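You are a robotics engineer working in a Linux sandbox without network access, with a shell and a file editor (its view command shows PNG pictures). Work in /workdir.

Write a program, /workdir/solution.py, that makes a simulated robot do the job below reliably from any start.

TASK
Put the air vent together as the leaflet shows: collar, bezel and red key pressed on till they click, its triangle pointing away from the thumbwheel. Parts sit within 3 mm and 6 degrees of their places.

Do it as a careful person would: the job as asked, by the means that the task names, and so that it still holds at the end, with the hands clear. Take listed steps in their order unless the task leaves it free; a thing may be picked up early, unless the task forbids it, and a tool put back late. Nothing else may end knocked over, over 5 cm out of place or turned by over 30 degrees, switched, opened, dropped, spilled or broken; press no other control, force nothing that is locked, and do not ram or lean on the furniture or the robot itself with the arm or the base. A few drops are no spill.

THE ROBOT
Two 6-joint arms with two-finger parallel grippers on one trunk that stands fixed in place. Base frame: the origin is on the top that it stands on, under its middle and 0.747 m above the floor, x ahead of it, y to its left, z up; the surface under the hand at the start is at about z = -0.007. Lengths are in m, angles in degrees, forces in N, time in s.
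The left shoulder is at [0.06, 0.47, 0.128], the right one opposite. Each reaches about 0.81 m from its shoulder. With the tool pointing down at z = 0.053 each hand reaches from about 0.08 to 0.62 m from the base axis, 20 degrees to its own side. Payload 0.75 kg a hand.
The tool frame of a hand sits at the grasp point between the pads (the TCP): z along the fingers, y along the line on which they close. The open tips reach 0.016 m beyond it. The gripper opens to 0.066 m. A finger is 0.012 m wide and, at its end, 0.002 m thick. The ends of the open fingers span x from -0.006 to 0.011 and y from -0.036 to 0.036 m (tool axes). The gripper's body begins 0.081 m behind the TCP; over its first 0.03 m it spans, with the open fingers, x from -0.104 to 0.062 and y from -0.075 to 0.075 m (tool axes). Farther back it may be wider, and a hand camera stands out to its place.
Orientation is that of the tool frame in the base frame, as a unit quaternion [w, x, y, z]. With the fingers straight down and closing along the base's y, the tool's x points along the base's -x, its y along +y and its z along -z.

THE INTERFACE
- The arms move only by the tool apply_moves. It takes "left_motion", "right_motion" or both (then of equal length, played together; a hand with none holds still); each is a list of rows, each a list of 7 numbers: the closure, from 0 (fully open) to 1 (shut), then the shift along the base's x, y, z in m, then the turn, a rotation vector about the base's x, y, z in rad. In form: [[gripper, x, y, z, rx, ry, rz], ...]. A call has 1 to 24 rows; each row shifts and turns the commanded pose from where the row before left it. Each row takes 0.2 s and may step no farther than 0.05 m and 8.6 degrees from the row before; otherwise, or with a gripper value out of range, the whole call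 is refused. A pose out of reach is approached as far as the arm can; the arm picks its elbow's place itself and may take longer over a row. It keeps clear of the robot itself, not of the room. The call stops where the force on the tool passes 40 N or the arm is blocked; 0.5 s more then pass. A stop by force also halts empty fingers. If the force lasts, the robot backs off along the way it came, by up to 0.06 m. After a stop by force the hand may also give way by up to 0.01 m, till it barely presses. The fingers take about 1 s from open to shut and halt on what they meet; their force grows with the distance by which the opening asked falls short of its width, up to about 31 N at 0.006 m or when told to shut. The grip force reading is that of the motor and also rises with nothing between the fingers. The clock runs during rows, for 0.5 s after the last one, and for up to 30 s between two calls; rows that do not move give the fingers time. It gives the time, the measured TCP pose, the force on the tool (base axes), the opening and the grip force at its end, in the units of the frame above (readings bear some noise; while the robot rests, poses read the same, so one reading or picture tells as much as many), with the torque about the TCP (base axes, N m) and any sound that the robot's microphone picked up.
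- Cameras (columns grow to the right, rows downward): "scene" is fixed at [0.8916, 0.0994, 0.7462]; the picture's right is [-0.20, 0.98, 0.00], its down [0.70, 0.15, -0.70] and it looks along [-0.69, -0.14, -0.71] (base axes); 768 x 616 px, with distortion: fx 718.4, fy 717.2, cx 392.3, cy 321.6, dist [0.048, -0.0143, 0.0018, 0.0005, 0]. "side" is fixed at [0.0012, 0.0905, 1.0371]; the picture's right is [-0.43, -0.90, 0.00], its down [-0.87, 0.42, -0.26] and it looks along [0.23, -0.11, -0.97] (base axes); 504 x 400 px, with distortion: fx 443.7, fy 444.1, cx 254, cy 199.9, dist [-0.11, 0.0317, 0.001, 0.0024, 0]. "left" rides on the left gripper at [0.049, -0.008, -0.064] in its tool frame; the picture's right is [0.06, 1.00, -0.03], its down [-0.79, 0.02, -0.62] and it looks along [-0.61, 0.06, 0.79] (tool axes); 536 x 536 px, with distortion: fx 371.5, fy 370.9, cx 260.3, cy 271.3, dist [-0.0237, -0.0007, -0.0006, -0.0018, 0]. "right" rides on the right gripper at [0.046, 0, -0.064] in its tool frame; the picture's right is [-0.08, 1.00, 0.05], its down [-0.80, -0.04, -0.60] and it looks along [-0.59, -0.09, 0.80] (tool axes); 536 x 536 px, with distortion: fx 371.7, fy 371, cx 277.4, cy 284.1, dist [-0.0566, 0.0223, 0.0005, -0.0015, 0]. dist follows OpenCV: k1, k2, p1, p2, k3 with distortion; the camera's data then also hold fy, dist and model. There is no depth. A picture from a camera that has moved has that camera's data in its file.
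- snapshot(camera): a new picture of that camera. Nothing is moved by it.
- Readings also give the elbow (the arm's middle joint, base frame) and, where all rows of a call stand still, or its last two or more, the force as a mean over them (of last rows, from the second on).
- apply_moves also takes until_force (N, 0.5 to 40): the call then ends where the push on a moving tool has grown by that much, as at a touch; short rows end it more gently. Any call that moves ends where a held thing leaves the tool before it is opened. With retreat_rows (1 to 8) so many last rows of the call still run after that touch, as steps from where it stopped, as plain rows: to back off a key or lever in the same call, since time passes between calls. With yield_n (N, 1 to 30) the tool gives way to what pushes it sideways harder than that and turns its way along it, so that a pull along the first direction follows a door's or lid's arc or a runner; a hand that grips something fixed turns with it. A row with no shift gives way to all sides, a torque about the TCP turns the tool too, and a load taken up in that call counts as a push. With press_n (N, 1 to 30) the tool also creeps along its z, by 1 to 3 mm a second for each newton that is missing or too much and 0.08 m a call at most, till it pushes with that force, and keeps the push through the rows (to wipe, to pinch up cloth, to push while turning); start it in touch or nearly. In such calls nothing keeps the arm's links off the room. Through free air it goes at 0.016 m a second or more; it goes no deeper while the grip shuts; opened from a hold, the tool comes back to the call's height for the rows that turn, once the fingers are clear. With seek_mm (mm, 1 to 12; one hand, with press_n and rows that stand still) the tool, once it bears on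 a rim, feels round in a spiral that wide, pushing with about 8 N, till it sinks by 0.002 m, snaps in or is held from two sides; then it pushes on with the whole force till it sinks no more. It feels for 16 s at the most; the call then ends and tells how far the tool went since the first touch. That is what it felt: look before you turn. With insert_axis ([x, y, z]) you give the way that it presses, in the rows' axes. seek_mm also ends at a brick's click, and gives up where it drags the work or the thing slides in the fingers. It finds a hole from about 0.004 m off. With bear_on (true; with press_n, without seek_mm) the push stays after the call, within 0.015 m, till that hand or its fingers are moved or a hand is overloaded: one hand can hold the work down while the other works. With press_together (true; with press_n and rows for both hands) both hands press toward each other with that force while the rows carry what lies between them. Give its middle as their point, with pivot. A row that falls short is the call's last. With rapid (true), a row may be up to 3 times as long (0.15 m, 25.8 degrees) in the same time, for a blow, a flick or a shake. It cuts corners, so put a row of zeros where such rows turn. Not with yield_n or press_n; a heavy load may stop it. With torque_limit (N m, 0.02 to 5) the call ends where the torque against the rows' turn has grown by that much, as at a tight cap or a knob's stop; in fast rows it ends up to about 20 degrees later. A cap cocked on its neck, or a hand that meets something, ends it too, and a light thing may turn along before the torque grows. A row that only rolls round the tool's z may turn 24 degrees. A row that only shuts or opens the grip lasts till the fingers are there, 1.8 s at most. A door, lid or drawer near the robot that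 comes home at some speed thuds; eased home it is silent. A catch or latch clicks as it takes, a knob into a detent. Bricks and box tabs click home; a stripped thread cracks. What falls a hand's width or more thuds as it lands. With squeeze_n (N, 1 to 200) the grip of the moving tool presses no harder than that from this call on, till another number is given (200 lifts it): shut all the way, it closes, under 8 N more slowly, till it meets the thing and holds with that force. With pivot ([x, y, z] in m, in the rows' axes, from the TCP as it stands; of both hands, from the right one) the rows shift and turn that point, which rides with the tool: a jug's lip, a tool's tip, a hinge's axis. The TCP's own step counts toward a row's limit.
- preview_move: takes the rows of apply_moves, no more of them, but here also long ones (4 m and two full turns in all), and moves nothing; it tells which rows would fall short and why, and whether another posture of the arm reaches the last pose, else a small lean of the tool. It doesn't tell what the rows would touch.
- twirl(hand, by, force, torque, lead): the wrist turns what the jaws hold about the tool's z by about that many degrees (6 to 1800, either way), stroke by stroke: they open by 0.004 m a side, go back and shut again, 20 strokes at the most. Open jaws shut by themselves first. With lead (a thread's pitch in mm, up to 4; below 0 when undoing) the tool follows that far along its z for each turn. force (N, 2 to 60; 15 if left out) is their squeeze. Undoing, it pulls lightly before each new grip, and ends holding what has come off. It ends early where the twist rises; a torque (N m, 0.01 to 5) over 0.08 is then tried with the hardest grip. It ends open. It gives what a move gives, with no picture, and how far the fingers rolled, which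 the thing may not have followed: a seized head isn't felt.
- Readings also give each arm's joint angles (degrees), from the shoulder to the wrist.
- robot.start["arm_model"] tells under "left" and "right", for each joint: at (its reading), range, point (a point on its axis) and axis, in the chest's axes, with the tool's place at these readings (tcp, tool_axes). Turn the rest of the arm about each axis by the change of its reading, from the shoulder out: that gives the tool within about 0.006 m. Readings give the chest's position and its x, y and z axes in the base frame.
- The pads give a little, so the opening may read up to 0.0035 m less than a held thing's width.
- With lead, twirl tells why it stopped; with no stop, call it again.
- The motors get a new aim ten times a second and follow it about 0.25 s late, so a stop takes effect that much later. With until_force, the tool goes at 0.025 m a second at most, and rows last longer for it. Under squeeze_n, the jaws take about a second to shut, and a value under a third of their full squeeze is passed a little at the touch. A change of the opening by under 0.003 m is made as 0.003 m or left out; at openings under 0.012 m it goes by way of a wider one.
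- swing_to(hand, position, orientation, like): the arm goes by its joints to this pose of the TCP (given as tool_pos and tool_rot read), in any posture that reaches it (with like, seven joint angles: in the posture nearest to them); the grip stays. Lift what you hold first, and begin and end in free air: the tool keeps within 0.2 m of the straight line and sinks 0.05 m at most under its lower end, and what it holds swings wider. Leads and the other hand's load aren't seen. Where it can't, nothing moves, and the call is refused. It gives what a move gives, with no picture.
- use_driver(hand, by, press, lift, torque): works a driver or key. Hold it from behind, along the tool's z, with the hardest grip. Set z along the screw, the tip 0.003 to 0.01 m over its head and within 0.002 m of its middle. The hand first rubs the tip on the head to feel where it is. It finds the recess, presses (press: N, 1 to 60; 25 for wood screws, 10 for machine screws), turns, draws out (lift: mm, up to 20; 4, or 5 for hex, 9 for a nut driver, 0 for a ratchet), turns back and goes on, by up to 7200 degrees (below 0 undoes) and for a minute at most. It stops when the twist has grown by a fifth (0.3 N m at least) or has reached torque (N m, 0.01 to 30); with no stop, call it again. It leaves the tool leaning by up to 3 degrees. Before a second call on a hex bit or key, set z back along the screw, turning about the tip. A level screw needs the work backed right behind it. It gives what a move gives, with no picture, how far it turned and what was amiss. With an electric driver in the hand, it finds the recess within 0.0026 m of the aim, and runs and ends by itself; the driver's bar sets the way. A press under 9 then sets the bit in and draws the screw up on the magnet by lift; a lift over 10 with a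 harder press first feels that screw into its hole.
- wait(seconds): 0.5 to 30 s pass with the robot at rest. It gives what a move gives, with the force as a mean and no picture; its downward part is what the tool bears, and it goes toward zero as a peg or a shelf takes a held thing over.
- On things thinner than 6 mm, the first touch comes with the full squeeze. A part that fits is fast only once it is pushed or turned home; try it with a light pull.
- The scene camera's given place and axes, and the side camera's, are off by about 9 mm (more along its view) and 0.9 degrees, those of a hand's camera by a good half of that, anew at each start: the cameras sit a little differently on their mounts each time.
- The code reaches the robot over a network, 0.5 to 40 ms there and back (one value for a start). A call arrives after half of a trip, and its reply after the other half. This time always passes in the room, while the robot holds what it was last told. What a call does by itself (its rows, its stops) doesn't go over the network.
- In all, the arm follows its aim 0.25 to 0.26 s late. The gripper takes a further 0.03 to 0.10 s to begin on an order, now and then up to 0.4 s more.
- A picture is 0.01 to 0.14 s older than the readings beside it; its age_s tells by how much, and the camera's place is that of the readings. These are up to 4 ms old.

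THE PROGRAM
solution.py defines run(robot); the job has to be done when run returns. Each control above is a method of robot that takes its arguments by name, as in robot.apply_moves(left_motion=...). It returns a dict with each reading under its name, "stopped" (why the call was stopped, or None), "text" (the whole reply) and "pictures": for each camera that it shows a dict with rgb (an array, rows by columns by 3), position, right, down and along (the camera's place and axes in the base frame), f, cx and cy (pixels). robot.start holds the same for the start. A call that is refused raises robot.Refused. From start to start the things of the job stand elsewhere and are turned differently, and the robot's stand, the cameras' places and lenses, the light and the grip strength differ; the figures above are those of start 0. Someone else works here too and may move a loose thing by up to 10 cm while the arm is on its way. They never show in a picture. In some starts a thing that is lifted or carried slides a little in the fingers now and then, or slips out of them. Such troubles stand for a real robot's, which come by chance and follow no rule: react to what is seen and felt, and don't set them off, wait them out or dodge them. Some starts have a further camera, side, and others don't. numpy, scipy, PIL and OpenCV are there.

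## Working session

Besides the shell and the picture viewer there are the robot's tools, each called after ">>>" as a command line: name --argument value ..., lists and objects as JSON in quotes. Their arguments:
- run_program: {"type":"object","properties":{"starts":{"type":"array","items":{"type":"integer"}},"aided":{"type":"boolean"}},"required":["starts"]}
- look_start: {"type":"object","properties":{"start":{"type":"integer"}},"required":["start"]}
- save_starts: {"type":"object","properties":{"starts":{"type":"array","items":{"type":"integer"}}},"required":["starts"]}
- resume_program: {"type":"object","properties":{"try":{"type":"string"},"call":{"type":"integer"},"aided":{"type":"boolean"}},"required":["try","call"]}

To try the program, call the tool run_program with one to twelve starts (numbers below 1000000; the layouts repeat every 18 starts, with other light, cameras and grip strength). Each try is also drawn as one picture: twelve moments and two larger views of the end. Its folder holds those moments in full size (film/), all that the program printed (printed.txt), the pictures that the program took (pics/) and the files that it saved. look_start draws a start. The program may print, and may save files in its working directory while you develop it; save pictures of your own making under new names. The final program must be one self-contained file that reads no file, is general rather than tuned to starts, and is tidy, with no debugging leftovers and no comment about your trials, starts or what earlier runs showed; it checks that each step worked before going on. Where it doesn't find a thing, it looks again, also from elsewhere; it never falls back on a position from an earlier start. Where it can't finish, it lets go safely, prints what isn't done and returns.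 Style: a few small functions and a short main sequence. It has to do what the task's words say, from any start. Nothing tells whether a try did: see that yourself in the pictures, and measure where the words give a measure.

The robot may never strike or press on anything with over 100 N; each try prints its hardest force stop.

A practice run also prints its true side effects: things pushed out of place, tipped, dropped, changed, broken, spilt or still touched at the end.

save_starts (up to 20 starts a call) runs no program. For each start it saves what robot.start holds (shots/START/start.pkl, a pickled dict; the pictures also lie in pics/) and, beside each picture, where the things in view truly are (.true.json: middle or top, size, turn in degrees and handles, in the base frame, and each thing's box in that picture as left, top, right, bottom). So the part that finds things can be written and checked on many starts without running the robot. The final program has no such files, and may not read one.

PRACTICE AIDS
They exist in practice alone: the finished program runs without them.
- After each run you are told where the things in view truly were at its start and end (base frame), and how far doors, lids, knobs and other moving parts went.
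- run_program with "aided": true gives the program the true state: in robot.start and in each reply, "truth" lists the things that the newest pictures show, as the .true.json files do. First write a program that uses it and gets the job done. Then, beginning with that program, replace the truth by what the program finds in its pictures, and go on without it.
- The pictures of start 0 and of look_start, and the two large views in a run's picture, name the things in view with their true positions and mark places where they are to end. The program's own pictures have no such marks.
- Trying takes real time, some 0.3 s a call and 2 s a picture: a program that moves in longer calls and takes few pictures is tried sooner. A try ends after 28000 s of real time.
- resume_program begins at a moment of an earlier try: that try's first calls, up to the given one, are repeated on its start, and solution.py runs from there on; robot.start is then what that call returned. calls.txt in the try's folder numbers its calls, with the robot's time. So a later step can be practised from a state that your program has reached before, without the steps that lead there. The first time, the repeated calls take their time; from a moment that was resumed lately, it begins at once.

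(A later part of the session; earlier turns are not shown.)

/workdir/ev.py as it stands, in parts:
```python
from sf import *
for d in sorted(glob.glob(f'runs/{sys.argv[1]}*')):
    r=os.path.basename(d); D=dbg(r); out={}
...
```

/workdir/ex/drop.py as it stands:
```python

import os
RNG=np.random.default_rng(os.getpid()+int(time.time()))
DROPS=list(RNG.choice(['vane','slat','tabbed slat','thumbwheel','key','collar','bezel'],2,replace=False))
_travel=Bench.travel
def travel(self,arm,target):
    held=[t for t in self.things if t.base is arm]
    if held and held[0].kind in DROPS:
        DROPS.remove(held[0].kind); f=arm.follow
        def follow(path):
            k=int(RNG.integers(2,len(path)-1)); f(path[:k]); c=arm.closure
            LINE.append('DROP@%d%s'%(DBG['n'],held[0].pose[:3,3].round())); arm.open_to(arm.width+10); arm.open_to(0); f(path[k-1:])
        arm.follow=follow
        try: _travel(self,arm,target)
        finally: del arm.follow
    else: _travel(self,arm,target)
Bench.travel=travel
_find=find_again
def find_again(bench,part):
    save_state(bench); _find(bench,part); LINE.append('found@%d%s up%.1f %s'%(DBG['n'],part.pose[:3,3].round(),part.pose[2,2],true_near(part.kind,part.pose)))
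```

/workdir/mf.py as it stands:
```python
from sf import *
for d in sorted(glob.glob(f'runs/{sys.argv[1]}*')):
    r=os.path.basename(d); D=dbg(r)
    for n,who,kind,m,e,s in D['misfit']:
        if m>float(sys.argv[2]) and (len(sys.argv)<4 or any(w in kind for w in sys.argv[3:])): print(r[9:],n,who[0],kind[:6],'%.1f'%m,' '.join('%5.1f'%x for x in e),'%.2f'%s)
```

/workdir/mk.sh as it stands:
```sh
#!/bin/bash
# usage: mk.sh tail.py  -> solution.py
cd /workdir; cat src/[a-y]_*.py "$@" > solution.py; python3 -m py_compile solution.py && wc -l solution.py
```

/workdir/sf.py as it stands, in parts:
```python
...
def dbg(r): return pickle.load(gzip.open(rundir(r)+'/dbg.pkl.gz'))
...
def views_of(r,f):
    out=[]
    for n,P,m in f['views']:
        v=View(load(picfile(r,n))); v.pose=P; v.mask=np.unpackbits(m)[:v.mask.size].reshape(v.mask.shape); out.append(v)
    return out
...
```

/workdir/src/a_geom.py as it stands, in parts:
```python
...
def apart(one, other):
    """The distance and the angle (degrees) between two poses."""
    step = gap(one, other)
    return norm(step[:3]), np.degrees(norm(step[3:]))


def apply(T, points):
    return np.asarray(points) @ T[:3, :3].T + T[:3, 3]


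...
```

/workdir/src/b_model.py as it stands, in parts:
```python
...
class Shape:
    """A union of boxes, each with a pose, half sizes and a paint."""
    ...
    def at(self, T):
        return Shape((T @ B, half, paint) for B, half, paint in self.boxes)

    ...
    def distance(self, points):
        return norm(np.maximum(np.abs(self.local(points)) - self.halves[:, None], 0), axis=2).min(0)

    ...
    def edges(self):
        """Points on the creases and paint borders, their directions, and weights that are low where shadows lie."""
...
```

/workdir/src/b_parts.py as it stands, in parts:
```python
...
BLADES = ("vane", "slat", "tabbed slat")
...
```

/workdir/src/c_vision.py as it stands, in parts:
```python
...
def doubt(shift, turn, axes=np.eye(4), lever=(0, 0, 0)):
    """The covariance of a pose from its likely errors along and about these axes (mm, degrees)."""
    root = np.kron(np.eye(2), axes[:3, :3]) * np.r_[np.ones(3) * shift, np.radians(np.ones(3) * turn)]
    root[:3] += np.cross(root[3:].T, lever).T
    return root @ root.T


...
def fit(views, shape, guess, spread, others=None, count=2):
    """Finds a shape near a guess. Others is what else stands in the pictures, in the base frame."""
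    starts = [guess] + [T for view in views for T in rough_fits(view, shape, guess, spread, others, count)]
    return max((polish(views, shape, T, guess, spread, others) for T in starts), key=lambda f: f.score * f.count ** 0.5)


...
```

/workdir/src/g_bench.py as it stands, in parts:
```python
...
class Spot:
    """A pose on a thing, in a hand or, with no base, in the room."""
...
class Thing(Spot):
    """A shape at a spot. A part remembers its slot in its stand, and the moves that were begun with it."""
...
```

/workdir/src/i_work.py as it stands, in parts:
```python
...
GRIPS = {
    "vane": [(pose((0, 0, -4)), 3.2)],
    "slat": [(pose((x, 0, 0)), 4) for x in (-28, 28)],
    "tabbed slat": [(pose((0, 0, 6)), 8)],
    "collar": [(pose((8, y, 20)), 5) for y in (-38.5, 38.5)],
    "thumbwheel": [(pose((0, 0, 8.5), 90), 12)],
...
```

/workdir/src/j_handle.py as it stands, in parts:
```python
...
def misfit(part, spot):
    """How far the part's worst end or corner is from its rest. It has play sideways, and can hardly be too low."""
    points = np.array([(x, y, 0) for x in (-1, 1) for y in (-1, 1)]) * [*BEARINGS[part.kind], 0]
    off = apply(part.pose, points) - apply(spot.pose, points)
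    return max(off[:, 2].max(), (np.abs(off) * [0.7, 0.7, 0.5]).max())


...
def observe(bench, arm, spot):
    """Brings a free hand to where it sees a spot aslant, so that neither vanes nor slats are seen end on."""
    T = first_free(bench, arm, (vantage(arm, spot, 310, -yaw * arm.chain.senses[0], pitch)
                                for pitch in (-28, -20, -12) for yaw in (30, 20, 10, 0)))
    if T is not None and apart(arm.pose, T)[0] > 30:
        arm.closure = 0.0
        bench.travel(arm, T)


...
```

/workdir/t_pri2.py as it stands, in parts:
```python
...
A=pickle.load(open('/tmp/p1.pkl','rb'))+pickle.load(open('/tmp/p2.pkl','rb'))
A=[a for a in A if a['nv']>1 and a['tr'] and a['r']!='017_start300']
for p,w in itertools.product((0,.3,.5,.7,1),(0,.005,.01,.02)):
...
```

```bash
cd /workdir && sed -i 's/for yaw in (30, 20, 10, 0)))/for yaw in (24, 16, 8, 0)))/' src/j_handle.py && ./mk.sh ex/dbg.py ex/full.py ex/drop.py; rm -rf runs/012* runs/015*; df -h . | tail -1
```

```text
1440 solution.py
/dev/vda        252G  6.4G   75G   8% /
```

>>> run_program --starts '[321,322,323,324,325,326]' --aided true

```text
start 321: the program ran to its end; ended at 2143 s after 1226 calls; force stops 0; side effects: none; picture: runs/020_start321/film.png
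truly, at the start (base frame, m): short vane middle [0.047, 0.269, 0.017], turned -168.0 degrees; short vane middle [0.054, 0.237, 0.017], turned -168.0 degrees; short vane middle [0.061, 0.204, 0.017], turned -168.0 degrees; short vane middle [0.068, 0.172, 0.017], turned -168.0 degrees; short vane middle [0.075, 0.139, 0.017], turned -168.0 degrees; long slat middle [0.201, -0.32, 0.017], turned 102.0 degrees; tabbed slat middle [0.231, -0.314, 0.02], turned 102.0 degrees; long slat middle [0.17, -0.326, 0.017], turned 102.0 degrees; long slat middle [0.262, -0.307, 0.017], turned 102.0 degrees; thumbwheel middle [0.378, 0.022, 0.012], turned 114.0 degrees; vent collar middle [0.325, 0.272, 0.013], turned -18.0 degrees; vent bezel middle [0.41, -0.255, 0.004], turned -79.0 degrees; hazard key middle [0.142, -0.212, 0.001], turned -78.0 degrees; wheel stand middle [0.345, -0.056, 0.009], turned -75.0 degrees; leaflet middle [0.539, -0.022, 0.127], turned -79.0 degrees; slat stand middle [0.216, -0.317, 0.009], turned -78.0 degrees
truly, at the end (base frame, m): short vane middle [0.218, -0.101, 0.033], turned 11.0 degrees; short vane middle [0.213, -0.075, 0.033], turned 11.0 degrees; short vane middle [0.208, -0.048, 0.033], turned 11.0 degrees; short vane middle [0.203, -0.022, 0.033], turned 11.0 degrees; short vane middle [0.198, 0.005, 0.033], turned 11.0 degrees; long slat middle [0.213, -0.312, 0.017], turned 101.0 degrees; tabbed slat middle [0.285, -0.295, 0.023], turned -79.0 degrees; long slat middle [0.183, -0.318, 0.017], turned 101.0 degrees; long slat middle [0.275, -0.3, 0.017], turned 101.0 degrees; thumbwheel middle [0.414, 0.04, 0.012], turned 94.0 degrees; vent collar middle [0.211, -0.066, 0.054], turned -79.0 degrees; vent bezel middle [0.41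, -0.255, 0.004], turned -79.0 degrees; hazard key middle [0.142, -0.212, 0.001], turned -78.0 degrees; slat stand middle [0.229, -0.309, 0.009], turned -79.0 degrees; vent housing middle [0.211, -0.066, 0.021], turned -79.0 degrees; detailing brush middle [0.512, 0.437, 0.005], turned -96.0 degrees
vane 53 L:3.2 p1.8 i0.5 R:0.0 p1.2 i0.7
vane 143 L:1.8 p5.5 p2.0 i0.5
vane 226 L:0.1 p3.0 i0.6
vane 278 L:0.0 p2.1 i0.8
vane 323 L:0.0 p1.4 i0.7
the collar is not in the hand; looking again
collar 372 L:1.1 DROP@387[292.  32. 105.] !394 found@428[318.  24.  -4.] up1.0 ([0.315, 0.025, 0.017], -59.0, 5) R:0.0 p1.6 i1.1 F14 snap
the tabbed slat is not in the hand; looking again
the tabbed slat is not where it was; looking again
the tabbed slat is not where it was; looking again
the fingers did not close on the tabbed slat; looking again
the tabbed slat is not where it was; looking again
the fingers did not close on the tabbed slat; looking again
the fingers did not close on the tabbed slat; looking again
the fingers did not close on the tabbed slat; looking again
tabbed slat 503 R:0.0 DROP@520[ 243. -151.  134.] !527 found@614[ 195. -329.    8.] up-0.2 ([0.201, -0.32, 0.017], 102.0, 0) R:10.2 !616 found@695[ 195. -329.    8.] up-0.2 ([0.201, -0.32, 0.017], 102.0, 0) R:10.2 !697 found@776[ 195. -328.    8.] up-0.2 ([0.201, -0.32, 0.017], 102.0, 0) R:10.2 !782 found@863[ 202. -328.   -2.] up-0.1 ([0.186, -0.317, 0.017], 101.0, 0) R:10.7 !865 found@944[ 205. -316.   32.] up-0.1 ([0.216, -0.312, 0.017], 101.0, 0) R:7.4 !954 found@1033[ 204. -317.   32.] up-0.1 ([0.216, -0.312, 0.017], 101.0, 0) R:4.6 !1045 found@1126[ 202. -315.   33.] up-0.1 ([0.214, -0.312, 0.017], 101.0, 0) R:7.8 !1136 found@1215[ 209. -320.    8.] up-0.2 ([0.213, -0.312, 0.017], 101.0, 0)
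Stopped: the tabbed slat would not go in. Not done: tabbed slat, slat, slat, slat, thumbwheel, bezel, key.
1226 2901

start 322: the program ran to its end; ended at 1585 s after 1226 calls; force stops 0; side effects: none; picture: runs/020_start322/film.png
truly, at the start (base frame, m): short vane middle [0.212, 0.245, 0.012], turned 178.0 degrees; short vane middle [0.211, 0.213, 0.012], turned 178.0 degrees; short vane middle [0.21, 0.182, 0.012], turned 178.0 degrees; short vane middle [0.209, 0.15, 0.012], turned 178.0 degrees; short vane middle [0.208, 0.118, 0.012], turned 178.0 degrees; long slat middle [0.123, -0.234, 0.012], turned -72.0 degrees; tabbed slat middle [0.152, -0.224, 0.015], turned -72.0 degrees; long slat middle [0.18, -0.215, 0.012], turned -72.0 degrees; long slat middle [0.208, -0.206, 0.012], turned -72.0 degrees; thumbwheel middle [0.489, -0.01, 0.008], turned -25.0 degrees; vent collar middle [0.382, 0.165, 0.009], turned -38.0 degrees; vent bezel middle [0.431, -0.26, 0.0], turned 103.0 degrees; hazard key middle [0.297, -0.212, -0.003], turned -82.0 degrees; vent housing middle [0.311, -0.038, 0.017], turned -85.0 degrees; wheel stand middle [0.443, -0.115, 0.005], turned -72.0 degrees; vane stand middle [0.21, 0.182, 0.005], turned -2.0 degrees
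truly, at the end (base frame, m): short vane middle [0.325, 0.031, 0.038], turned -177.0 degrees; short vane middle [0.326, 0.005, 0.038], turned -177.0 degrees; short vane middle [0.328, -0.02, 0.038], turned 3.0 degrees; short vane middle [0.329, -0.046, 0.038], turned 3.0 degrees; short vane middle [0.331, -0.072, 0.038], turned -177.0 degrees; long slat middle [0.123, -0.234, 0.012], turned -72.0 degrees; tabbed slat middle [0.302, -0.021, 0.066], turned -79.0 degrees; long slat middle [0.179, -0.215, 0.012], turned -72.0 degrees; long slat middle [0.212, -0.205, 0.013], turned -57.0 degrees; thumbwheel middle [0.489, -0.01, 0.008], turned -25.0 degrees; vent collar middle [0.324, -0.037, 0.057], turned -86.0 degrees; vent bezel middle [0.431, -0.26, 0.0], turned 103.0 degrees; hazard key middle [0.297, -0.212, -0.003], turned -82.0 degrees; slat stand middle [0.165, -0.22, 0.005], turned -72.0 degrees; vane stand middle [0.209, 0.183, 0.005], turned -3.0 degrees; vent housing middle [0.333, -0.037, 0.027], turned -86.0 degrees
vane 55 L:2.0 p3.3 i1.3 R:0.0 p2.9 i0.4
vane 143 L:2.3 p1.4 i0.8
vane 195 L:0.6 p5.8 p1.6 i0.8
vane 270 L:0.0 p1.9 i0.8
vane 316 L:0.0 p0.9 i0.6
collar 361 L:1.3 p1.5 i0.6 F9 snap
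tabbed slat 430 R:0.6 p1.3 i0.9
the slat is not in the hand; looking again
the slat does not sit right; looking again
the fingers did not close on the slat; looking again
the fingers did not close on the slat; looking again
the fingers did not close on the slat; looking again
the fingers did not close on the slat; looking again
the fingers did not close on the slat; looking again
the fingers did not close on the slat; looking again
slat 487 R:0.4 DROP@503[ 210. -204.  127.] !510 found@528[272. -25.  56.] up1.0 ([0.301, -0.024, 0.062], -85.0, 0) L:7.7 p14.2 p8.5 p9.4 p8.8 p10.1 found@740[272. -25.  58.] up1.0 ([0.306, -0.023, 0.068], -85.0, 15) R:7.7 !749 found@798[301. -45.  63.] up0.3 ([0.309, -0.022, 0.068], -85.0, 16) R:0.9 !808 found@852[312. -17.  69.] up0.4 ([0.324, -0.02, 0.069], -89.0, 150) R:2.1 !861 found@938[299. -28.  70.] up0.1 ([0.312, -0.021, 0.067], -89.0, 168) R:1.0 !949 found@1026[289. -16.  68.] up-0.1 ([0.301, -0.021, 0.063], -88.0, 175) R:8.1 !1039 found@1116[389.  -9.  29.] up0.6 ([0.292, -0.021, 0.055], -83.0, 170) R:2.8 !1136
Stopped: the slat was not found. Not done: slat, slat, slat, thumbwheel, bezel, key.
1226 2139

start 323: the program ran to its end; ended at 1545 s after 1206 calls; force stops 2, the hardest at 51 N; side effects: none; picture: runs/020_start323/film.png
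truly, at the start (base frame, m): short vane middle [0.248, 0.211, 0.015], turned 165.0 degrees; short vane middle [0.24, 0.181, 0.015], turned 165.0 degrees; short vane middle [0.233, 0.151, 0.015], turned 165.0 degrees; short vane middle [0.225, 0.12, 0.015], turned 165.0 degrees; short vane middle [0.217, 0.09, 0.015], turned 166.0 degrees; long slat middle [0.283, -0.354, 0.015], turned -100.0 degrees; tabbed slat middle [0.225, -0.344, 0.018], turned -100.0 degrees; long slat middle [0.196, -0.338, 0.015], turned 80.0 degrees; long slat middle [0.254, -0.349, 0.015], turned 80.0 degrees; thumbwheel middle [0.109, -0.342, 0.011], turned -151.0 degrees; vent collar middle [0.41, 0.241, 0.012], turned -49.0 degrees; vent bezel middle [0.379, -0.284, 0.003], turned -95.0 degrees; hazard key middle [0.118, -0.139, 0.0], turned -36.0 degrees; detailing brush middle [0.607, 0.368, 0.005], turned -39.0 degrees; slat stand middle [0.24, -0.346, 0.008], turned -100.0 degrees; vent housing middle [0.276, -0.09, 0.019], turned -90.0 degrees
truly, at the end (base frame, m): short vane middle [0.303, -0.122, 0.044], turned 2.0 degrees; short vane middle [0.302, -0.097, 0.042], turned 2.0 degrees; short vane middle [0.301, -0.072, 0.039], turned 2.0 degrees; short vane middle [0.3, -0.046, 0.036], turned -178.0 degrees; short vane middle [0.3, -0.021, 0.033], turned 2.0 degrees; long slat middle [0.295, -0.322, 0.015], turned -101.0 degrees; tabbed slat middle [0.293, -0.068, 0.072], turned -88.0 degrees; long slat middle [0.208, -0.304, 0.015], turned 79.0 degrees; long slat middle [0.28, -0.232, 0.003], turned 169.0 degrees; thumbwheel middle [0.109, -0.342, 0.011], turned -151.0 degrees; vent collar middle [0.302, -0.086, 0.06], turned -88.0 degrees; vent bezel middle [0.379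, -0.284, 0.003], turned -95.0 degrees; hazard key middle [0.118, -0.139, 0.0], turned -36.0 degrees; slat stand middle [0.252, -0.313, 0.008], turned -101.0 degrees; vent housing middle [0.302, -0.09, 0.029], turned -88.0 degrees; vane stand middle [0.233, 0.151, 0.008], turned -15.0 degrees
vane 89 L:2.0 p1.6 i1.2 R:0.0 p1.3 i0.9
vane 188 L:2.0 p2.2 i0.7 R:0.0 p0.4 i0.2
vane 288 L:2.0 p1.7 i0.7 R:0.0 p1.7 i0.2
vane 381 L:1.1 p2.5 i0.8
vane 433 L:0.0 p3.4 i0.6
the collar is not in the hand; looking again
collar 481 L:1.4 DROP@497[277. -90. 102.] !504 found@522[279. -96.  35.] up1.0 ([0.282, -0.098, 0.055], -86.0, 5) R:0.0 p2.5 i1.0 F9 snap
tabbed slat 601 R:0.6 p0.6 i0.6
the slat is not in the hand; looking again
the slat does not sit right; looking again
the fingers did not close on the slat; looking again
the fingers did not close on the slat; looking again
the slat is not where it was; looking again
the slat is not where it was; looking again
the right arm did not get there (stopped in row 1 (right hand): the force on the tool passed its limit at 40 N (the readings are from after the stop); the commanded pose is now the measured one); looking again
the right arm did not get there (stopped in row 22 (right hand): the force on the tool passed its limit at 51 N (the readings are from after the stop); the commanded pose is now the measured one); looking again
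slat 649 R:0.4 DROP@669[ 281. -256.  177.] !677 found@694[238. -71.  58.] up1.0 ([0.268, -0.075, 0.064], -91.0, 0) R:7.7 p8.4 p2.8 found@836[ 274. -259.   -4.] up-0.0 ([0.275, -0.261, 0.003], 168.0, 87) R:8.3 !843 found@887[ 271. -250.   12.] up0.0 ([0.276, -0.249, 0.003], 172.0, 87) R:7.3 !895 found@938[261. -71.  70.] up0.2 ([0.271, -0.074, 0.07], -92.0, 14) R:8.3 !940 found@984[261. -67.  68.] up0.2 ([0.271, -0.074, 0.07], -92.0, 14) R:8.4 !986 found@1030[260. -77.  70.] up0.2 ([0.271, -0.074, 0.07], -92.0, 14) R:8.3 !1042 found@1118[ 281. -124.    2.] up0.4 ([0.275, -0.073, 0.07], -91.0, 164) R:12.2 !1119 found@1195[ 286. -117.   -5.] up-0.0 ([0.293, -0.068, 0.072], -88.0, 173)
Stopped: the slat would not go in. Not done: slat, slat, slat, thumbwheel, bezel, key.
1206 2003

start 324: the program ran to its end; ended at 1189 s after 1099 calls; force stops 0; side effects: none; picture: runs/020_start324/film.png
truly, at the start (base frame, m): short vane middle [0.292, 0.276, 0.014], turned 177.0 degrees; short vane middle [0.29, 0.244, 0.014], turned 177.0 degrees; short vane middle [0.288, 0.212, 0.014], turned 177.0 degrees; short vane middle [0.286, 0.18, 0.014], turned 177.0 degrees; short vane middle [0.284, 0.147, 0.014], turned 177.0 degrees; long slat middle [0.204, -0.237, 0.014], turned 77.0 degrees; tabbed slat middle [0.234, -0.244, 0.017], turned -103.0 degrees; long slat middle [0.175, -0.23, 0.014], turned 77.0 degrees; long slat middle [0.263, -0.251, 0.014], turned -103.0 degrees; thumbwheel middle [0.161, -0.095, 0.01], turned -39.0 degrees; vent collar middle [0.435, 0.183, 0.011], turned -102.0 degrees; vent bezel middle [0.432, -0.256, 0.002], turned -95.0 degrees; hazard key middle [0.49, -0.087, -0.001], turned 54.0 degrees; vent housing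 middle [0.297, -0.002, 0.019], turned -90.0 degrees; vane stand middle [0.288, 0.212, 0.007], turned -3.0 degrees; wheel stand middle [0.437, -0.008, 0.009], turned -134.0 degrees
truly, at the end (base frame, m): short vane middle [0.295, -0.037, 0.03], turned 0.0 degrees; short vane middle [0.295, -0.011, 0.03], turned 0.0 degrees; short vane middle [0.296, 0.016, 0.03], turned 0.0 degrees; short vane middle [0.296, 0.042, 0.03], turned 0.0 degrees; short vane middle [0.296, 0.068, 0.03], turned 0.0 degrees; long slat middle [0.324, 0.015, 0.062], turned -90.0 degrees; tabbed slat middle [0.288, 0.015, 0.065], turned -90.0 degrees; long slat middle [0.306, 0.015, 0.062], turned -90.0 degrees; long slat middle [0.269, 0.016, 0.062], turned -90.0 degrees; thumbwheel middle [0.282, -0.076, 0.065], turned 89.0 degrees; vent collar middle [0.296, -0.001, 0.05], turned -90.0 degrees; vent bezel middle [0.296, -0.001, 0.073], turned -90.0 degrees; hazard key middle [0.319, -0.075, 0.084], turned -91.0 degrees; slat stand middle [0.219, -0.239, 0.007], turned -104.0 degrees; vane stand middle [0.289, 0.212, 0.007], turned -3.0 degrees; vent housing middle [0.296, -0.001, 0.019], turned -90.0 degrees
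vane 55 L:1.2 p0.8 i1.1
vane 110 L:0.0 p4.8 p1.2 i0.7
vane 184 L:0.0 p2.7 i0.6
vane 232 L:0.0 p1.9 i0.7
vane 283 L:0.0 p1.9 i0.6
collar 331 L:0.8 p9.8 p8.9 p1.8 i0.9 F6 snap
tabbed slat 488 R:1.2 p1.3 i0.5
slat 537 R:0.6 p1.5 i0.6
slat 588 R:1.3 p1.1 i0.4
slat 639 R:1.8 p2.0 i0.6
the thumbwheel is not in the hand; looking again
the fingers did not close on the thumbwheel; looking again
the thumbwheel is not where it was; looking again
the thumbwheel is not where it was; looking again
thumbwheel 691 R:0.0 DROP@708[264. -75. 103.] !715 found@733[287. -74.  65.] up1.0 ([0.282, -0.076, 0.065], 90.0, 90) R:0.0 !750 found@767[287. -73.  65.] up1.0 ([0.282, -0.075, 0.065], 91.0, 135) R:0.6 !770 found@787[287. -73.  65.] up1.0 ([0.282, -0.075, 0.065], 91.0, 135) R:0.6 !790 found@807[287. -73.  65.] up1.0 ([0.282, -0.075, 0.065], 91.0, 135) R:0.6 p1.2 i0.8
the bezel is not where it was; looking again
the bezel is not in the hand; looking again
bezel 856 R:0.9 !859 found@886[ 369. -232.   -6.] up1.0 ([0.361, -0.234, 0.002], -96.0, 0) R:0.9 DROP@900[ 370. -230.   32.] !907 found@941[ 372. -232.   -6.] up1.0 ([0.365, -0.234, 0.002], -98.0, 0) R:0.9 p1.7 i0.8 F10 snap
key 1024 R:2.1 p1.8 i1.0 F12 snap
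1099 1699

start 325: the program ran to its end; ended at 1869 s after 1331 calls; force stops 0; side effects: none; picture: runs/020_start325/film.png
truly, at the start (base frame, m): short vane middle [0.035, 0.251, 0.013], turned 170.0 degrees; short vane middle [0.029, 0.219, 0.013], turned 170.0 degrees; short vane middle [0.024, 0.187, 0.013], turned 170.0 degrees; short vane middle [0.018, 0.155, 0.013], turned 170.0 degrees; short vane middle [0.013, 0.123, 0.013], turned 170.0 degrees; long slat middle [0.27, -0.266, 0.013], turned 129.0 degrees; tabbed slat middle [0.222, -0.304, 0.016], turned 129.0 degrees; long slat middle [0.198, -0.323, 0.013], turned 129.0 degrees; long slat middle [0.246, -0.285, 0.013], turned 129.0 degrees; thumbwheel middle [0.06, -0.072, 0.008], turned -3.0 degrees; vent collar middle [0.194, 0.245, 0.009], turned -73.0 degrees; vent bezel middle [0.449, -0.265, 0.0], turned -178.0 degrees; hazard key middle [0.275, 0.025, -0.003], turned -82.0 degrees; leaflet middle [0.478, 0.089, 0.123], turned -76.0 degrees; wheel stand middle [0.313, -0.073, 0.005], turned -96.0 degrees; vent housing middle [0.156, -0.005, 0.017], turned -76.0 degrees
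truly, at the end (base frame, m): short vane middle [0.156, -0.042, 0.038], turned 15.0 degrees; short vane middle [0.149, -0.016, 0.038], turned 15.0 degrees; short vane middle [0.142, 0.009, 0.038], turned 15.0 degrees; short vane middle [0.136, 0.035, 0.038], turned 15.0 degrees; short vane middle [0.13, 0.058, 0.041], turned 15.0 degrees; long slat middle [0.244, -0.286, 0.013], turned 130.0 degrees; tabbed slat middle [0.141, 0.008, 0.074], turned -75.0 degrees; long slat middle [0.169, 0.014, 0.056], turned -72.0 degrees; long slat middle [0.221, -0.306, 0.013], turned 130.0 degrees; thumbwheel middle [0.06, -0.072, 0.008], turned -3.0 degrees; vent collar middle [0.15, -0.006, 0.057], turned -75.0 degrees; vent bezel middle [0.449, -0.265, 0.0], turned -178.0 degrees; hazard key middle [0.275, 0.025, -0.003], turned -82.0 degrees; slat stand middle [0.209, -0.316, 0.005], turned -50.0 degrees; detailing brush middle [0.425, 0.447, 0.001], turned -81.0 degrees; wheel stand middle [0.313, -0.073, 0.005], turned -96.0 degrees
vane 51 L:0.6 p2.1 i0.8
vane 94 L:0.0 p3.5 i0.6
vane 141 L:0.0 p3.1 i0.9
vane 190 L:0.0 p2.8 i0.8
vane 241 L:2.1 p2.4 i0.3
collar 287 L:0.0 p1.8 i0.4 F10 snap
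tabbed slat 373 R:0.0 p1.2 i0.7
the slat is not in the hand; looking again
the slat does not sit right; looking again
the fingers did not close on the slat; looking again
the fingers did not close on the slat; looking again
the fingers did not close on the slat; looking again
the fingers did not close on the slat; looking again
the fingers did not close on the slat; looking again
the fingers did not close on the slat; looking again
slat 428 R:1.5 DROP@445[150. -28. 133.] !452 found@470[113.   4.  56.] up1.0 ([0.143, 0.009, 0.064], -76.0, 0) L:8.8 p6.7 p7.1 p6.7 p6.0 p21.2 found@747[194. -46.  34.] up-0.1 ([0.177, 0.003, 0.059], -72.0, 77) R:8.5 !755 found@832[179.  -9.  37.] up-0.0 ([0.172, 0.014, 0.056], -73.0, 77) R:9.1 !846 found@922[ 255. -282.   28.] up0.0 ([0.245, -0.285, 0.013], 129.0, 0) R:3.0 !937 found@1014[ 254. -282.   28.] up0.0 ([0.245, -0.285, 0.013], 129.0, 0) R:2.3 !1028 found@1105[ 255. -282.   27.] up0.0 ([0.245, -0.285, 0.013], 129.0, 0) R:2.6 !1117 found@1193[ 255. -282.   28.] up0.0 ([0.245, -0.285, 0.013], 129.0, 0) R:2.6 !1209 found@1320[176.  -9.  37.] up-0.0 ([0.169, 0.014, 0.056], -72.0, 76)
Stopped: the slat would not go in. Not done: slat, slat, slat, thumbwheel, bezel, key.
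1331 2495

start 326: the program crashed; ended at 495 s after 404 calls; force stops 0; side effects: none; picture: runs/020_start326/film.png
truly, at the start (base frame, m): short vane middle [0.249, 0.249, 0.016], turned 136.0 degrees; short vane middle [0.226, 0.226, 0.016], turned 136.0 degrees; short vane middle [0.203, 0.202, 0.016], turned 136.0 degrees; short vane middle [0.181, 0.179, 0.016], turned 136.0 degrees; short vane middle [0.158, 0.155, 0.016], turned 136.0 degrees; long slat middle [0.26, -0.362, 0.016], turned -113.0 degrees; tabbed slat middle [0.204, -0.339, 0.019], turned -113.0 degrees; long slat middle [0.175, -0.327, 0.016], turned 67.0 degrees; long slat middle [0.232, -0.351, 0.016], turned 67.0 degrees; thumbwheel middle [0.08, -0.183, 0.012], turned 102.0 degrees; vent collar middle [0.425, 0.129, 0.013], turned -96.0 degrees; vent bezel middle [0.403, -0.315, 0.004], turned 94.0 degrees; hazard key middle [0.387, -0.064, 0.001], turned 10.0 degrees; vent housing middle [0.259, -0.055, 0.021], turned -94.0 degrees; cleaner bottle middle [0.6, -0.62, 0.092], turned -99.0 degrees; vane stand middle [0.203, 0.202, 0.008], turned -44.0 degrees
truly, at the end (base frame, m): short vane middle [0.258, -0.09, 0.032], turned -4.0 degrees; short vane middle [0.26, -0.063, 0.032], turned -4.0 degrees; short vane middle [0.261, -0.038, 0.032], turned -4.0 degrees; short vane middle [0.263, -0.011, 0.032], turned -4.0 degrees; short vane middle [0.262, -0.007, 0.005], turned -70.0 degrees; long slat middle [0.26, -0.362, 0.016], turned -113.0 degrees; tabbed slat middle [0.204, -0.339, 0.019], turned -113.0 degrees; long slat middle [0.175, -0.327, 0.016], turned 67.0 degrees; long slat middle [0.232, -0.351, 0.016], turned 67.0 degrees; thumbwheel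 middle [0.08, -0.183, 0.012], turned 102.0 degrees; vent collar middle [0.425, 0.129, 0.013], turned -96.0 degrees; vent bezel middle [0.403, -0.315, 0.004], turned 94.0 degrees; hazard key middle [0.387, -0.064, 0.001], turned 10.0 degrees; slat stand middle [0.218, -0.345, 0.008], turned -113.0 degrees; vane stand middle [0.203, 0.203, 0.008], turned -44.0 degrees; wheel stand middle [0.384, -0.145, 0.008], turned -59.0 degrees
the vane is not in the hand; looking again
vane 55 R:3.3 DROP@71[243. -13. 103.] !78 found@112[248. 251.  19.] up1.0 ([0.248, 0.249, 0.016], 136.0, 0) L:2.0 p0.9 i1.1 R:0.0 p1.2 i0.7
vane 202 L:1.8 p1.4 i0.8
vane 251 L:0.3 p1.0 i0.9
vane 302 L:0.0 p1.5 i0.9
the fingers did not close on the vane; looking again
vane 350 L:0.0 !361 found@404[209.  39.  -5.] up-0.0 ([0.262, -0.007, 0.005], -70.0, 87)
404 797
Traceback (most recent call last):
  File "solution.py", line 1419, in run
    try: _run(Spy(robot))
         ~~~~^^^^^^^^^^^^
  File "solution.py", line 1334, in run
    install(bench, part, Spot(stretched(seat, bench.scale), bench.housing))
    ~~~~~~~^^^^^^^^^^^^^^^^^^^^^^^^^^^^^^^^^^^^^^^^^^^^^^^^^^^^^^^^^^^^^^^^
  File "solution.py", line 1404, in install
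    try: _install(bench,part,seat)
         ~~~~~~~~^^^^^^^^^^^^^^^^^
  File "solution.py", line 1313, in install
    stand_up(bench, part)
    ~~~~~~~~^^^^^^^^^^^^^
  File "solution.py", line 1287, in stand_up
    carry(bench, part, min(moves, key=lambda move: move.cost))
                       ~~~^^^^^^^^^^^^^^^^^^^^^^^^^^^^^^^^^^^
  File "solution.py", line 1044, in hanging_moves
    spot = Spot(part.slot.place @ pose(yaw=yaw, roll=90), part.slot.base)
                ^^^^^^^^^^^^^^^
AttributeError: 'NoneType' object has no attribute 'place'
```

```bash
cd /workdir && cat > t_err.py <<'E'
from sf import *
for grp in sys.argv[1:]:
  E=collections.defaultdict(list)
  for d in sorted(glob.glob(f'runs/{grp}*')):
    r=os.path.basename(d); D=dbg(r); MF={m[0]:m for m in D['misfit']}
    stop={'020_start321':500,'020_start322':500,'020_start323':660,'020_start325':440,'017_start300':730}.get(r,1e9)
    for f in D['fits']:
        k=f['kind']
        if k in GRIPS and len(f['views'])>1 and f['n']<stop:
            tr=[t for n in range(f['n']-2,f['n']+1) for t in D['truth'].get(n,[]) if k.split()[-1] in t['name'] and 'stand' not in t['name'] and ('tabbed' in t['name'])==('tabbed' in k)]
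            if not tr: continue
            T=f['fit'][0]; t=min(tr,key=lambda t:norm(1000*np.array(t['centre'])-T[:3,3]))
            if norm(1000*np.array(t['centre'])-T[:3,3])>25: continue
            P=Shape(f['shape']).edges()[0]; mid=(P.min(0)+P.max(0))/2
            w=MF[f['n']][1][0] if f['n'] in MF else 'w'
            E[k[:3],w].append((apply(T,mid)[2]-1000*t['centre'][2],np.degrees(np.arccos(T[2,2].clip(-1,1)))-t['tilt']*(k!='thumbwheel'),f['fit'][1],f['fit'][2]))
  print(grp)
  for k in dict.fromkeys(k for k,_ in E):
    print(' ',k,' | '.join('%s z%+.1f±%.1f t%+.1f±%.1f s%.2f n%d'%(w,*(lambda v:(v[:,0].mean(),v[:,0].std(),v[:,1].mean(),v[:,1].std(),v[:,2].mean(),v[:,3].mean()))(np.array(E[k,w]))) for w in 'wpi'))
E
python3 t_err.py '01[89]' 020; python3 mf.py 020 2.5 vane collar
```

```text
01[89]
  van w z+0.7±0.9 t+0.9±0.9 s0.61 n166 | p z-0.1±1.0 t+0.1±0.8 s0.65 n142 | i z-0.2±1.0 t+0.8±0.7 s0.67 n199
  col w z+0.5±0.9 t-0.6±0.4 s0.63 n745 | p z+0.3±0.8 t+0.2±0.2 s0.67 n709 | i z-0.9±0.8 t+0.2±0.1 s0.72 n825
  tab w z+0.1±0.9 t-0.4±0.7 s0.76 n260 | p z-0.1±0.9 t-0.2±0.6 s0.78 n253 | i z-0.0±0.8 t+0.7±0.3 s0.80 n336
  sla w z-0.1±1.7 t-0.4±1.5 s0.75 n233 | p z-0.7±2.2 t+0.2±2.5 s0.81 n224 | i z-0.1±1.0 t+0.6±0.4 s0.86 n320
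  thu w z+0.1±0.7 t+3.0±1.2 s0.68 n180 | p z-1.4±1.3 t+2.5±2.2 s0.54 n117 | i z-0.6±1.1 t+0.7±0.4 s0.54 n165
  bez w z+0.2±0.9 t+0.1±0.5 s0.77 n839 | p z+0.0±0.9 t+0.4±0.3 s0.76 n807 | i z-0.7±0.7 t+0.3±0.2 s0.81 n949
  key w z-0.5±1.5 t+0.7±1.4 s0.79 n107 | p z-0.9±1.0 t-0.7±1.6 s0.78 n109 | i z-1.2±1.0 t+1.7±0.5 s0.79 n234
020
  van w z+0.6±1.0 t+1.1±0.8 s0.60 n157 | p z+0.5±1.1 t+0.6±1.0 s0.65 n135 | i z+0.3±1.1 t+1.0±0.9 s0.69 n197
  col w z+0.5±0.5 t-0.0±0.4 s0.68 n843 | p z+0.4±0.7 t+0.0±0.4 s0.71 n824 | i z-0.4±0.7 t+0.2±0.1 s0.74 n887
  tab w z+0.4±0.9 t-0.1±0.5 s0.74 n260 | p z-0.1±1.1 t-0.4±0.2 s0.77 n252 | i z-0.1±0.9 t+0.6±0.3 s0.80 n303
  sla w z+0.1±0.3 t+0.1±0.4 s0.73 n326 | p z+0.5±0.5 t+1.0±0.3 s0.78 n294 | i z+0.3±0.2 t+0.6±0.2 s0.82 n388
  thu w z-0.3±0.3 t+1.3±0.7 s0.71 n219 | p z-0.4±0.0 t+0.7±0.0 s0.50 n135 | i z-0.4±0.0 t+0.3±0.0 s0.67 n176
  bez w z+0.5±0.0 t-0.3±0.0 s0.83 n949 | p z+0.5±0.0 t+0.5±0.0 s0.83 n915 | i z+0.0±0.0 t+0.2±0.0 s0.85 n1013
  key w z+0.5±0.0 t+2.1±0.0 s0.69 n138 | p z+0.4±0.0 t-3.6±0.0 s0.79 n124 | i z+0.6±0.0 t+0.5±0.0 s0.82 n279
321 189 p vane 5.5   1.9   0.1   3.0   0.3  -3.8  -0.5 0.58
321 270 p vane 3.0   1.9   0.3   1.7   0.6  -2.0  -0.5 0.60
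322 93 p vane 3.3   1.3  -0.4   1.5   0.4  -2.7  -0.0 0.57
322 135 p vane 2.9   1.6   0.0   2.0   0.5  -1.3  -0.4 0.60
322 237 p vane 5.8   1.6  -0.1   5.0  -1.7  -1.3   0.7 0.65
323 425 p vane 2.5   1.1   0.9   2.5  -0.3   0.1   0.4 0.71
323 473 p vane 3.4   1.7  -0.6   2.3   0.8  -1.7  -0.0 0.71
323 571 p collar 2.5   0.3  -0.5   1.5   0.4  -0.5  -0.2 0.75
324 155 p vane 4.8   1.1   0.1   3.4   0.2  -2.1  -0.1 0.69
324 225 p vane 2.7   1.2   0.8   1.7   0.4  -1.5   0.0 0.60
324 387 p collar 9.8   2.5  -2.7   5.0   3.0   1.7  -0.1 0.68
324 423 p collar 8.9   2.5   2.2   8.2   0.8   0.1   0.6 0.71
325 133 p vane 3.5   2.3  -0.0   2.4   0.1  -1.6  -0.2 0.59
325 183 p vane 3.1   2.5  -0.4   1.8  -0.1  -2.0  -0.6 0.60
325 234 p vane 2.8   2.8  -0.7   2.2  -0.8   1.0   0.0 0.57
```

```bash
cd /workdir && python3 hl.py 020_start324 354 388 collar | cut -c1-120
```

```text
354 l  12.0 -32.2  79.4 |   0.1   0.3   0.9   0.3  -0.3   0.1 | F -5 -2 3 w4.2  
355 l  13.1 -31.9  75.5 |   1.1   0.4   2.7   0.3  -0.4   0.3 | F 0 -0 4 w4.2  
356 l  10.6 -32.4  71.6 |  -1.4  -0.2  -1.2   0.1   0.3   0.1 | F -11 -5 -1 w4.2  
357 l  11.6 -32.8  71.4 |  -0.4  -0.5  -0.2   0.2   0.1   0.1 | F 3 2 1 w4.2  
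358 l  10.4 -33.3  63.3 |  -1.4  -0.7  -3.0  -0.0   0.2   0.2 | F 4 2 3 w4.2  
359 l  13.3 -31.8  61.5 |   1.3   0.4   0.3   0.5  -0.3   0.0 | F 5 2 2 w4.2  
360 l  10.5 -33.2  62.0 |  -1.5  -0.9   0.5   0.1   0.5  -0.2 | F -11 -6 -4 w4.2  
361 l  11.6 -33.6  63.4 |  -0.4  -1.3   1.4  -0.1   0.1   0.0 | F -12 -5 -3 w4.2  
362 l  13.8 -31.6  62.6 |   1.8   0.7   1.4   0.4  -0.5   0.0 | F 2 2 4 w4.2  
363 l  12.2 -31.8  60.7 |   0.2   0.5  -0.5   0.2   0.1   0.0 | F -4 -2 1 w4.2  
364 l   7.3 -38.2  57.6 |  -1.7  -1.8  -3.1  -0.7   0.3   0.2 | F 10 7 -4 w4.2  
365 l   7.3 -38.1  62.3 |  -1.7  -1.6   0.8  -0.9   0.3   0.2 | F -9 -3 -4 w4.2  
366 l   7.3 -38.1  62.6 |  -1.7  -1.6   0.3  -1.0   0.3   0.2 | F -4 1 -2 w4.2  
367 l   6.7 -38.4  57.7 |  -1.7  -1.9  -1.2  -0.6   0.6   0.4 | F 21 13 -0 w4.2  
368 l   6.6 -38.4  57.8 |  -1.8  -2.0   0.1  -0.7   0.5   0.3 | F -4 -0 -4 w4.2  
369 l   6.5 -38.2  58.0 |  -1.9  -1.7   0.2  -1.0   0.4   0.3 | F 1 2 -2 w4.2  
370 l   6.1 -38.5  57.9 |  -1.5  -2.0   0.1  -1.0   0.6   0.4 | F 19 13 1 w4.5  
371 l   5.5 -38.6  58.2 |  -2.1  -2.2   0.3  -1.1   0.2   0.4 | F 21 13 1 w4.5  
372 l   5.5 -38.6  58.2 |  -2.1  -2.2   1.1  -1.1   0.2   0.4 | F -12 -1 0 w4.5  
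373 l   9.2 -37.2  58.2 |  -0.1  -0.7   1.1  -1.1  -0.3   0.4 | F -24 -6 -1 w4.2  
374 l   9.5 -37.6  56.6 |   0.2   0.2   3.4  -2.6  -1.2   1.1 | F 10 14 3 w4.5  
375 l   9.5 -37.9  56.5 |   0.2   0.0   3.4  -2.4  -1.3   1.2 | F -8 6 3 w4.2  
376 l   9.4 -38.0  56.5 |   0.1  -0.1   3.4  -2.4  -1.3   1.2 | F -5 7 8 w4.2  
377 l   9.7 -37.7  56.5 |   0.3   0.9   3.5  -1.3  -0.5   0.5 | F 12 10 5 w4.2  
378 l  11.6 -41.9  53.9 |   2.3  -2.7   4.2  -1.1  -1.2   0.4 | F 12 8 2 w4.2  
379 l  11.6 -42.2  53.0 |   2.3  -3.0   3.3  -1.0  -0.8   0.2 | F -10 -2 6 w4.2  
380 l  11.7 -42.5  52.5 |   2.4  -3.3   2.8  -1.0  -0.8   0.2 | F -6 0 9 w4.5  
381 l  11.8 -42.6  51.0 |   3.3  -4.2   1.8  -0.1  -0.2  -0.3 | F -0 -1 10 w4.5  
382 l  11.8 -42.5  51.0 |   3.3  -4.1   1.9   0.1  -0.2  -0.4 | F 2 -1 8 w4.5  
383 l  11.8 -42.5  51.0 |   3.3  -4.1   1.9   0.1  -0.2  -0.2 | F 7 1 8 w4.5  
384 l  11.5 -42.4  51.2 | rows 1 | F 8 3 3 w4.5  
385 true ([5.0, -8.0, 54.0], -1, 4)
387 fit collar   2.5  -2.7  36.2   3.0   1.7  -0.1 0.68 moved  -0.7   1.3   2.8   2.9   1.8   0.1 #85 misfit 9.8
388 l  10.6 -41.7  54.6 |  -0.9   0.6  -1.6   0.1  -0.1   0.0 | F 11 5 -4 w4.2  
```

```bash
cd /workdir && cat > t_empty.py <<'E'
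from sf import *
E=collections.defaultdict(list)
for d in sorted(glob.glob(f'runs/{sys.argv[1]}*')):
    r=os.path.basename(d); D=dbg(r); MF={m[0]:m for m in D['misfit']}
    I=[f for f in D['fits'] if f['kind'] and f['n'] in MF and MF[f['n']][1][0]=='i']
    for f,g in zip(I,I[1:]):
        if g['kind'] in BLADES+('thumbwheel',) and apart(f['guess'],g['guess'])[0]>8:
            V=views_of(r,f); O=Shape(f['others'])+Shape(f['shape']).at(f['guess'])
            for nm,sp in (('tight',g['spread']),('wide',doubt(4,6))):
                q=fit(V,Shape(g['shape']),g['guess'],sp,O); t=Thing(g['kind'],1); t.place=q.pose
                P=apply(q.pose,Shape(g['shape']).edges()[0])
                E[g['kind'][:4],nm].append('%.2f/%.0f/%.0f%%'%(q.score,misfit(t,Spot(g['guess'])),100*(O.distance(P)==0).mean()))
            E[g['kind'][:4],'there'].append('%.2f/%.0f%%'%(g['fit'][1],100*(Shape(g['others']).distance(apply(g['fit'][0],Shape(g['shape']).edges()[0]))==0).mean()))
for k,v in E.items(): print(k,len(v),*(sorted(v)[:7] if k[1]=='there' else sorted(v)[::-1][:7]))
E
python3 t_empty.py '01[89]'
```

```text
('vane', 'tight') 51 0.45/3/9% 0.43/6/5% 0.40/3/8% 0.39/5/0% 0.34/4/8% 0.34/4/7% 0.34/3/0%
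('vane', 'wide') 51 0.84/11/45% 0.72/11/26% 0.64/10/16% 0.60/12/43% 0.56/12/45% 0.51/11/51% 0.49/13/43%
('vane', 'there') 51 0.57/0% 0.60/2% 0.60/7% 0.62/0% 0.63/0% 0.63/3% 0.63/8%
('tabb', 'tight') 12 0.39/4/3% 0.38/5/2% 0.37/5/1% 0.37/4/7% 0.33/9/0% 0.33/2/0% 0.32/5/1%
('tabb', 'wide') 12 0.38/24/0% 0.35/27/0% 0.35/20/0% 0.35/18/0% 0.34/23/0% 0.34/19/1% 0.33/24/0%
('tabb', 'there') 12 0.71/0% 0.74/0% 0.78/0% 0.80/2% 0.81/0% 0.81/1% 0.81/1%
('slat', 'tight') 36 0.75/7/22% 0.58/7/1% 0.57/6/1% 0.55/8/51% 0.50/7/2% 0.50/7/1% 0.49/7/2%
('slat', 'wide') 36 0.92/11/34% 0.91/10/17% 0.90/11/44% 0.89/11/30% 0.88/12/39% 0.88/12/31% 0.88/11/41%
('slat', 'there') 36 0.72/1% 0.77/1% 0.78/0% 0.81/0% 0.81/1% 0.82/0% 0.83/1%
('thum', 'tight') 12 0.59/4/12% 0.54/3/13% 0.53/2/9% 0.44/3/19% 0.44/2/10% 0.41/4/25% 0.41/4/24%
('thum', 'wide') 12 0.62/9/26% 0.56/2/9% 0.49/4/20% 0.47/3/23% 0.46/3/14% 0.46/2/12% 0.45/3/9%
('thum', 'there') 12 0.46/6% 0.50/4% 0.50/6% 0.51/5% 0.51/8% 0.52/2% 0.54/5%
```

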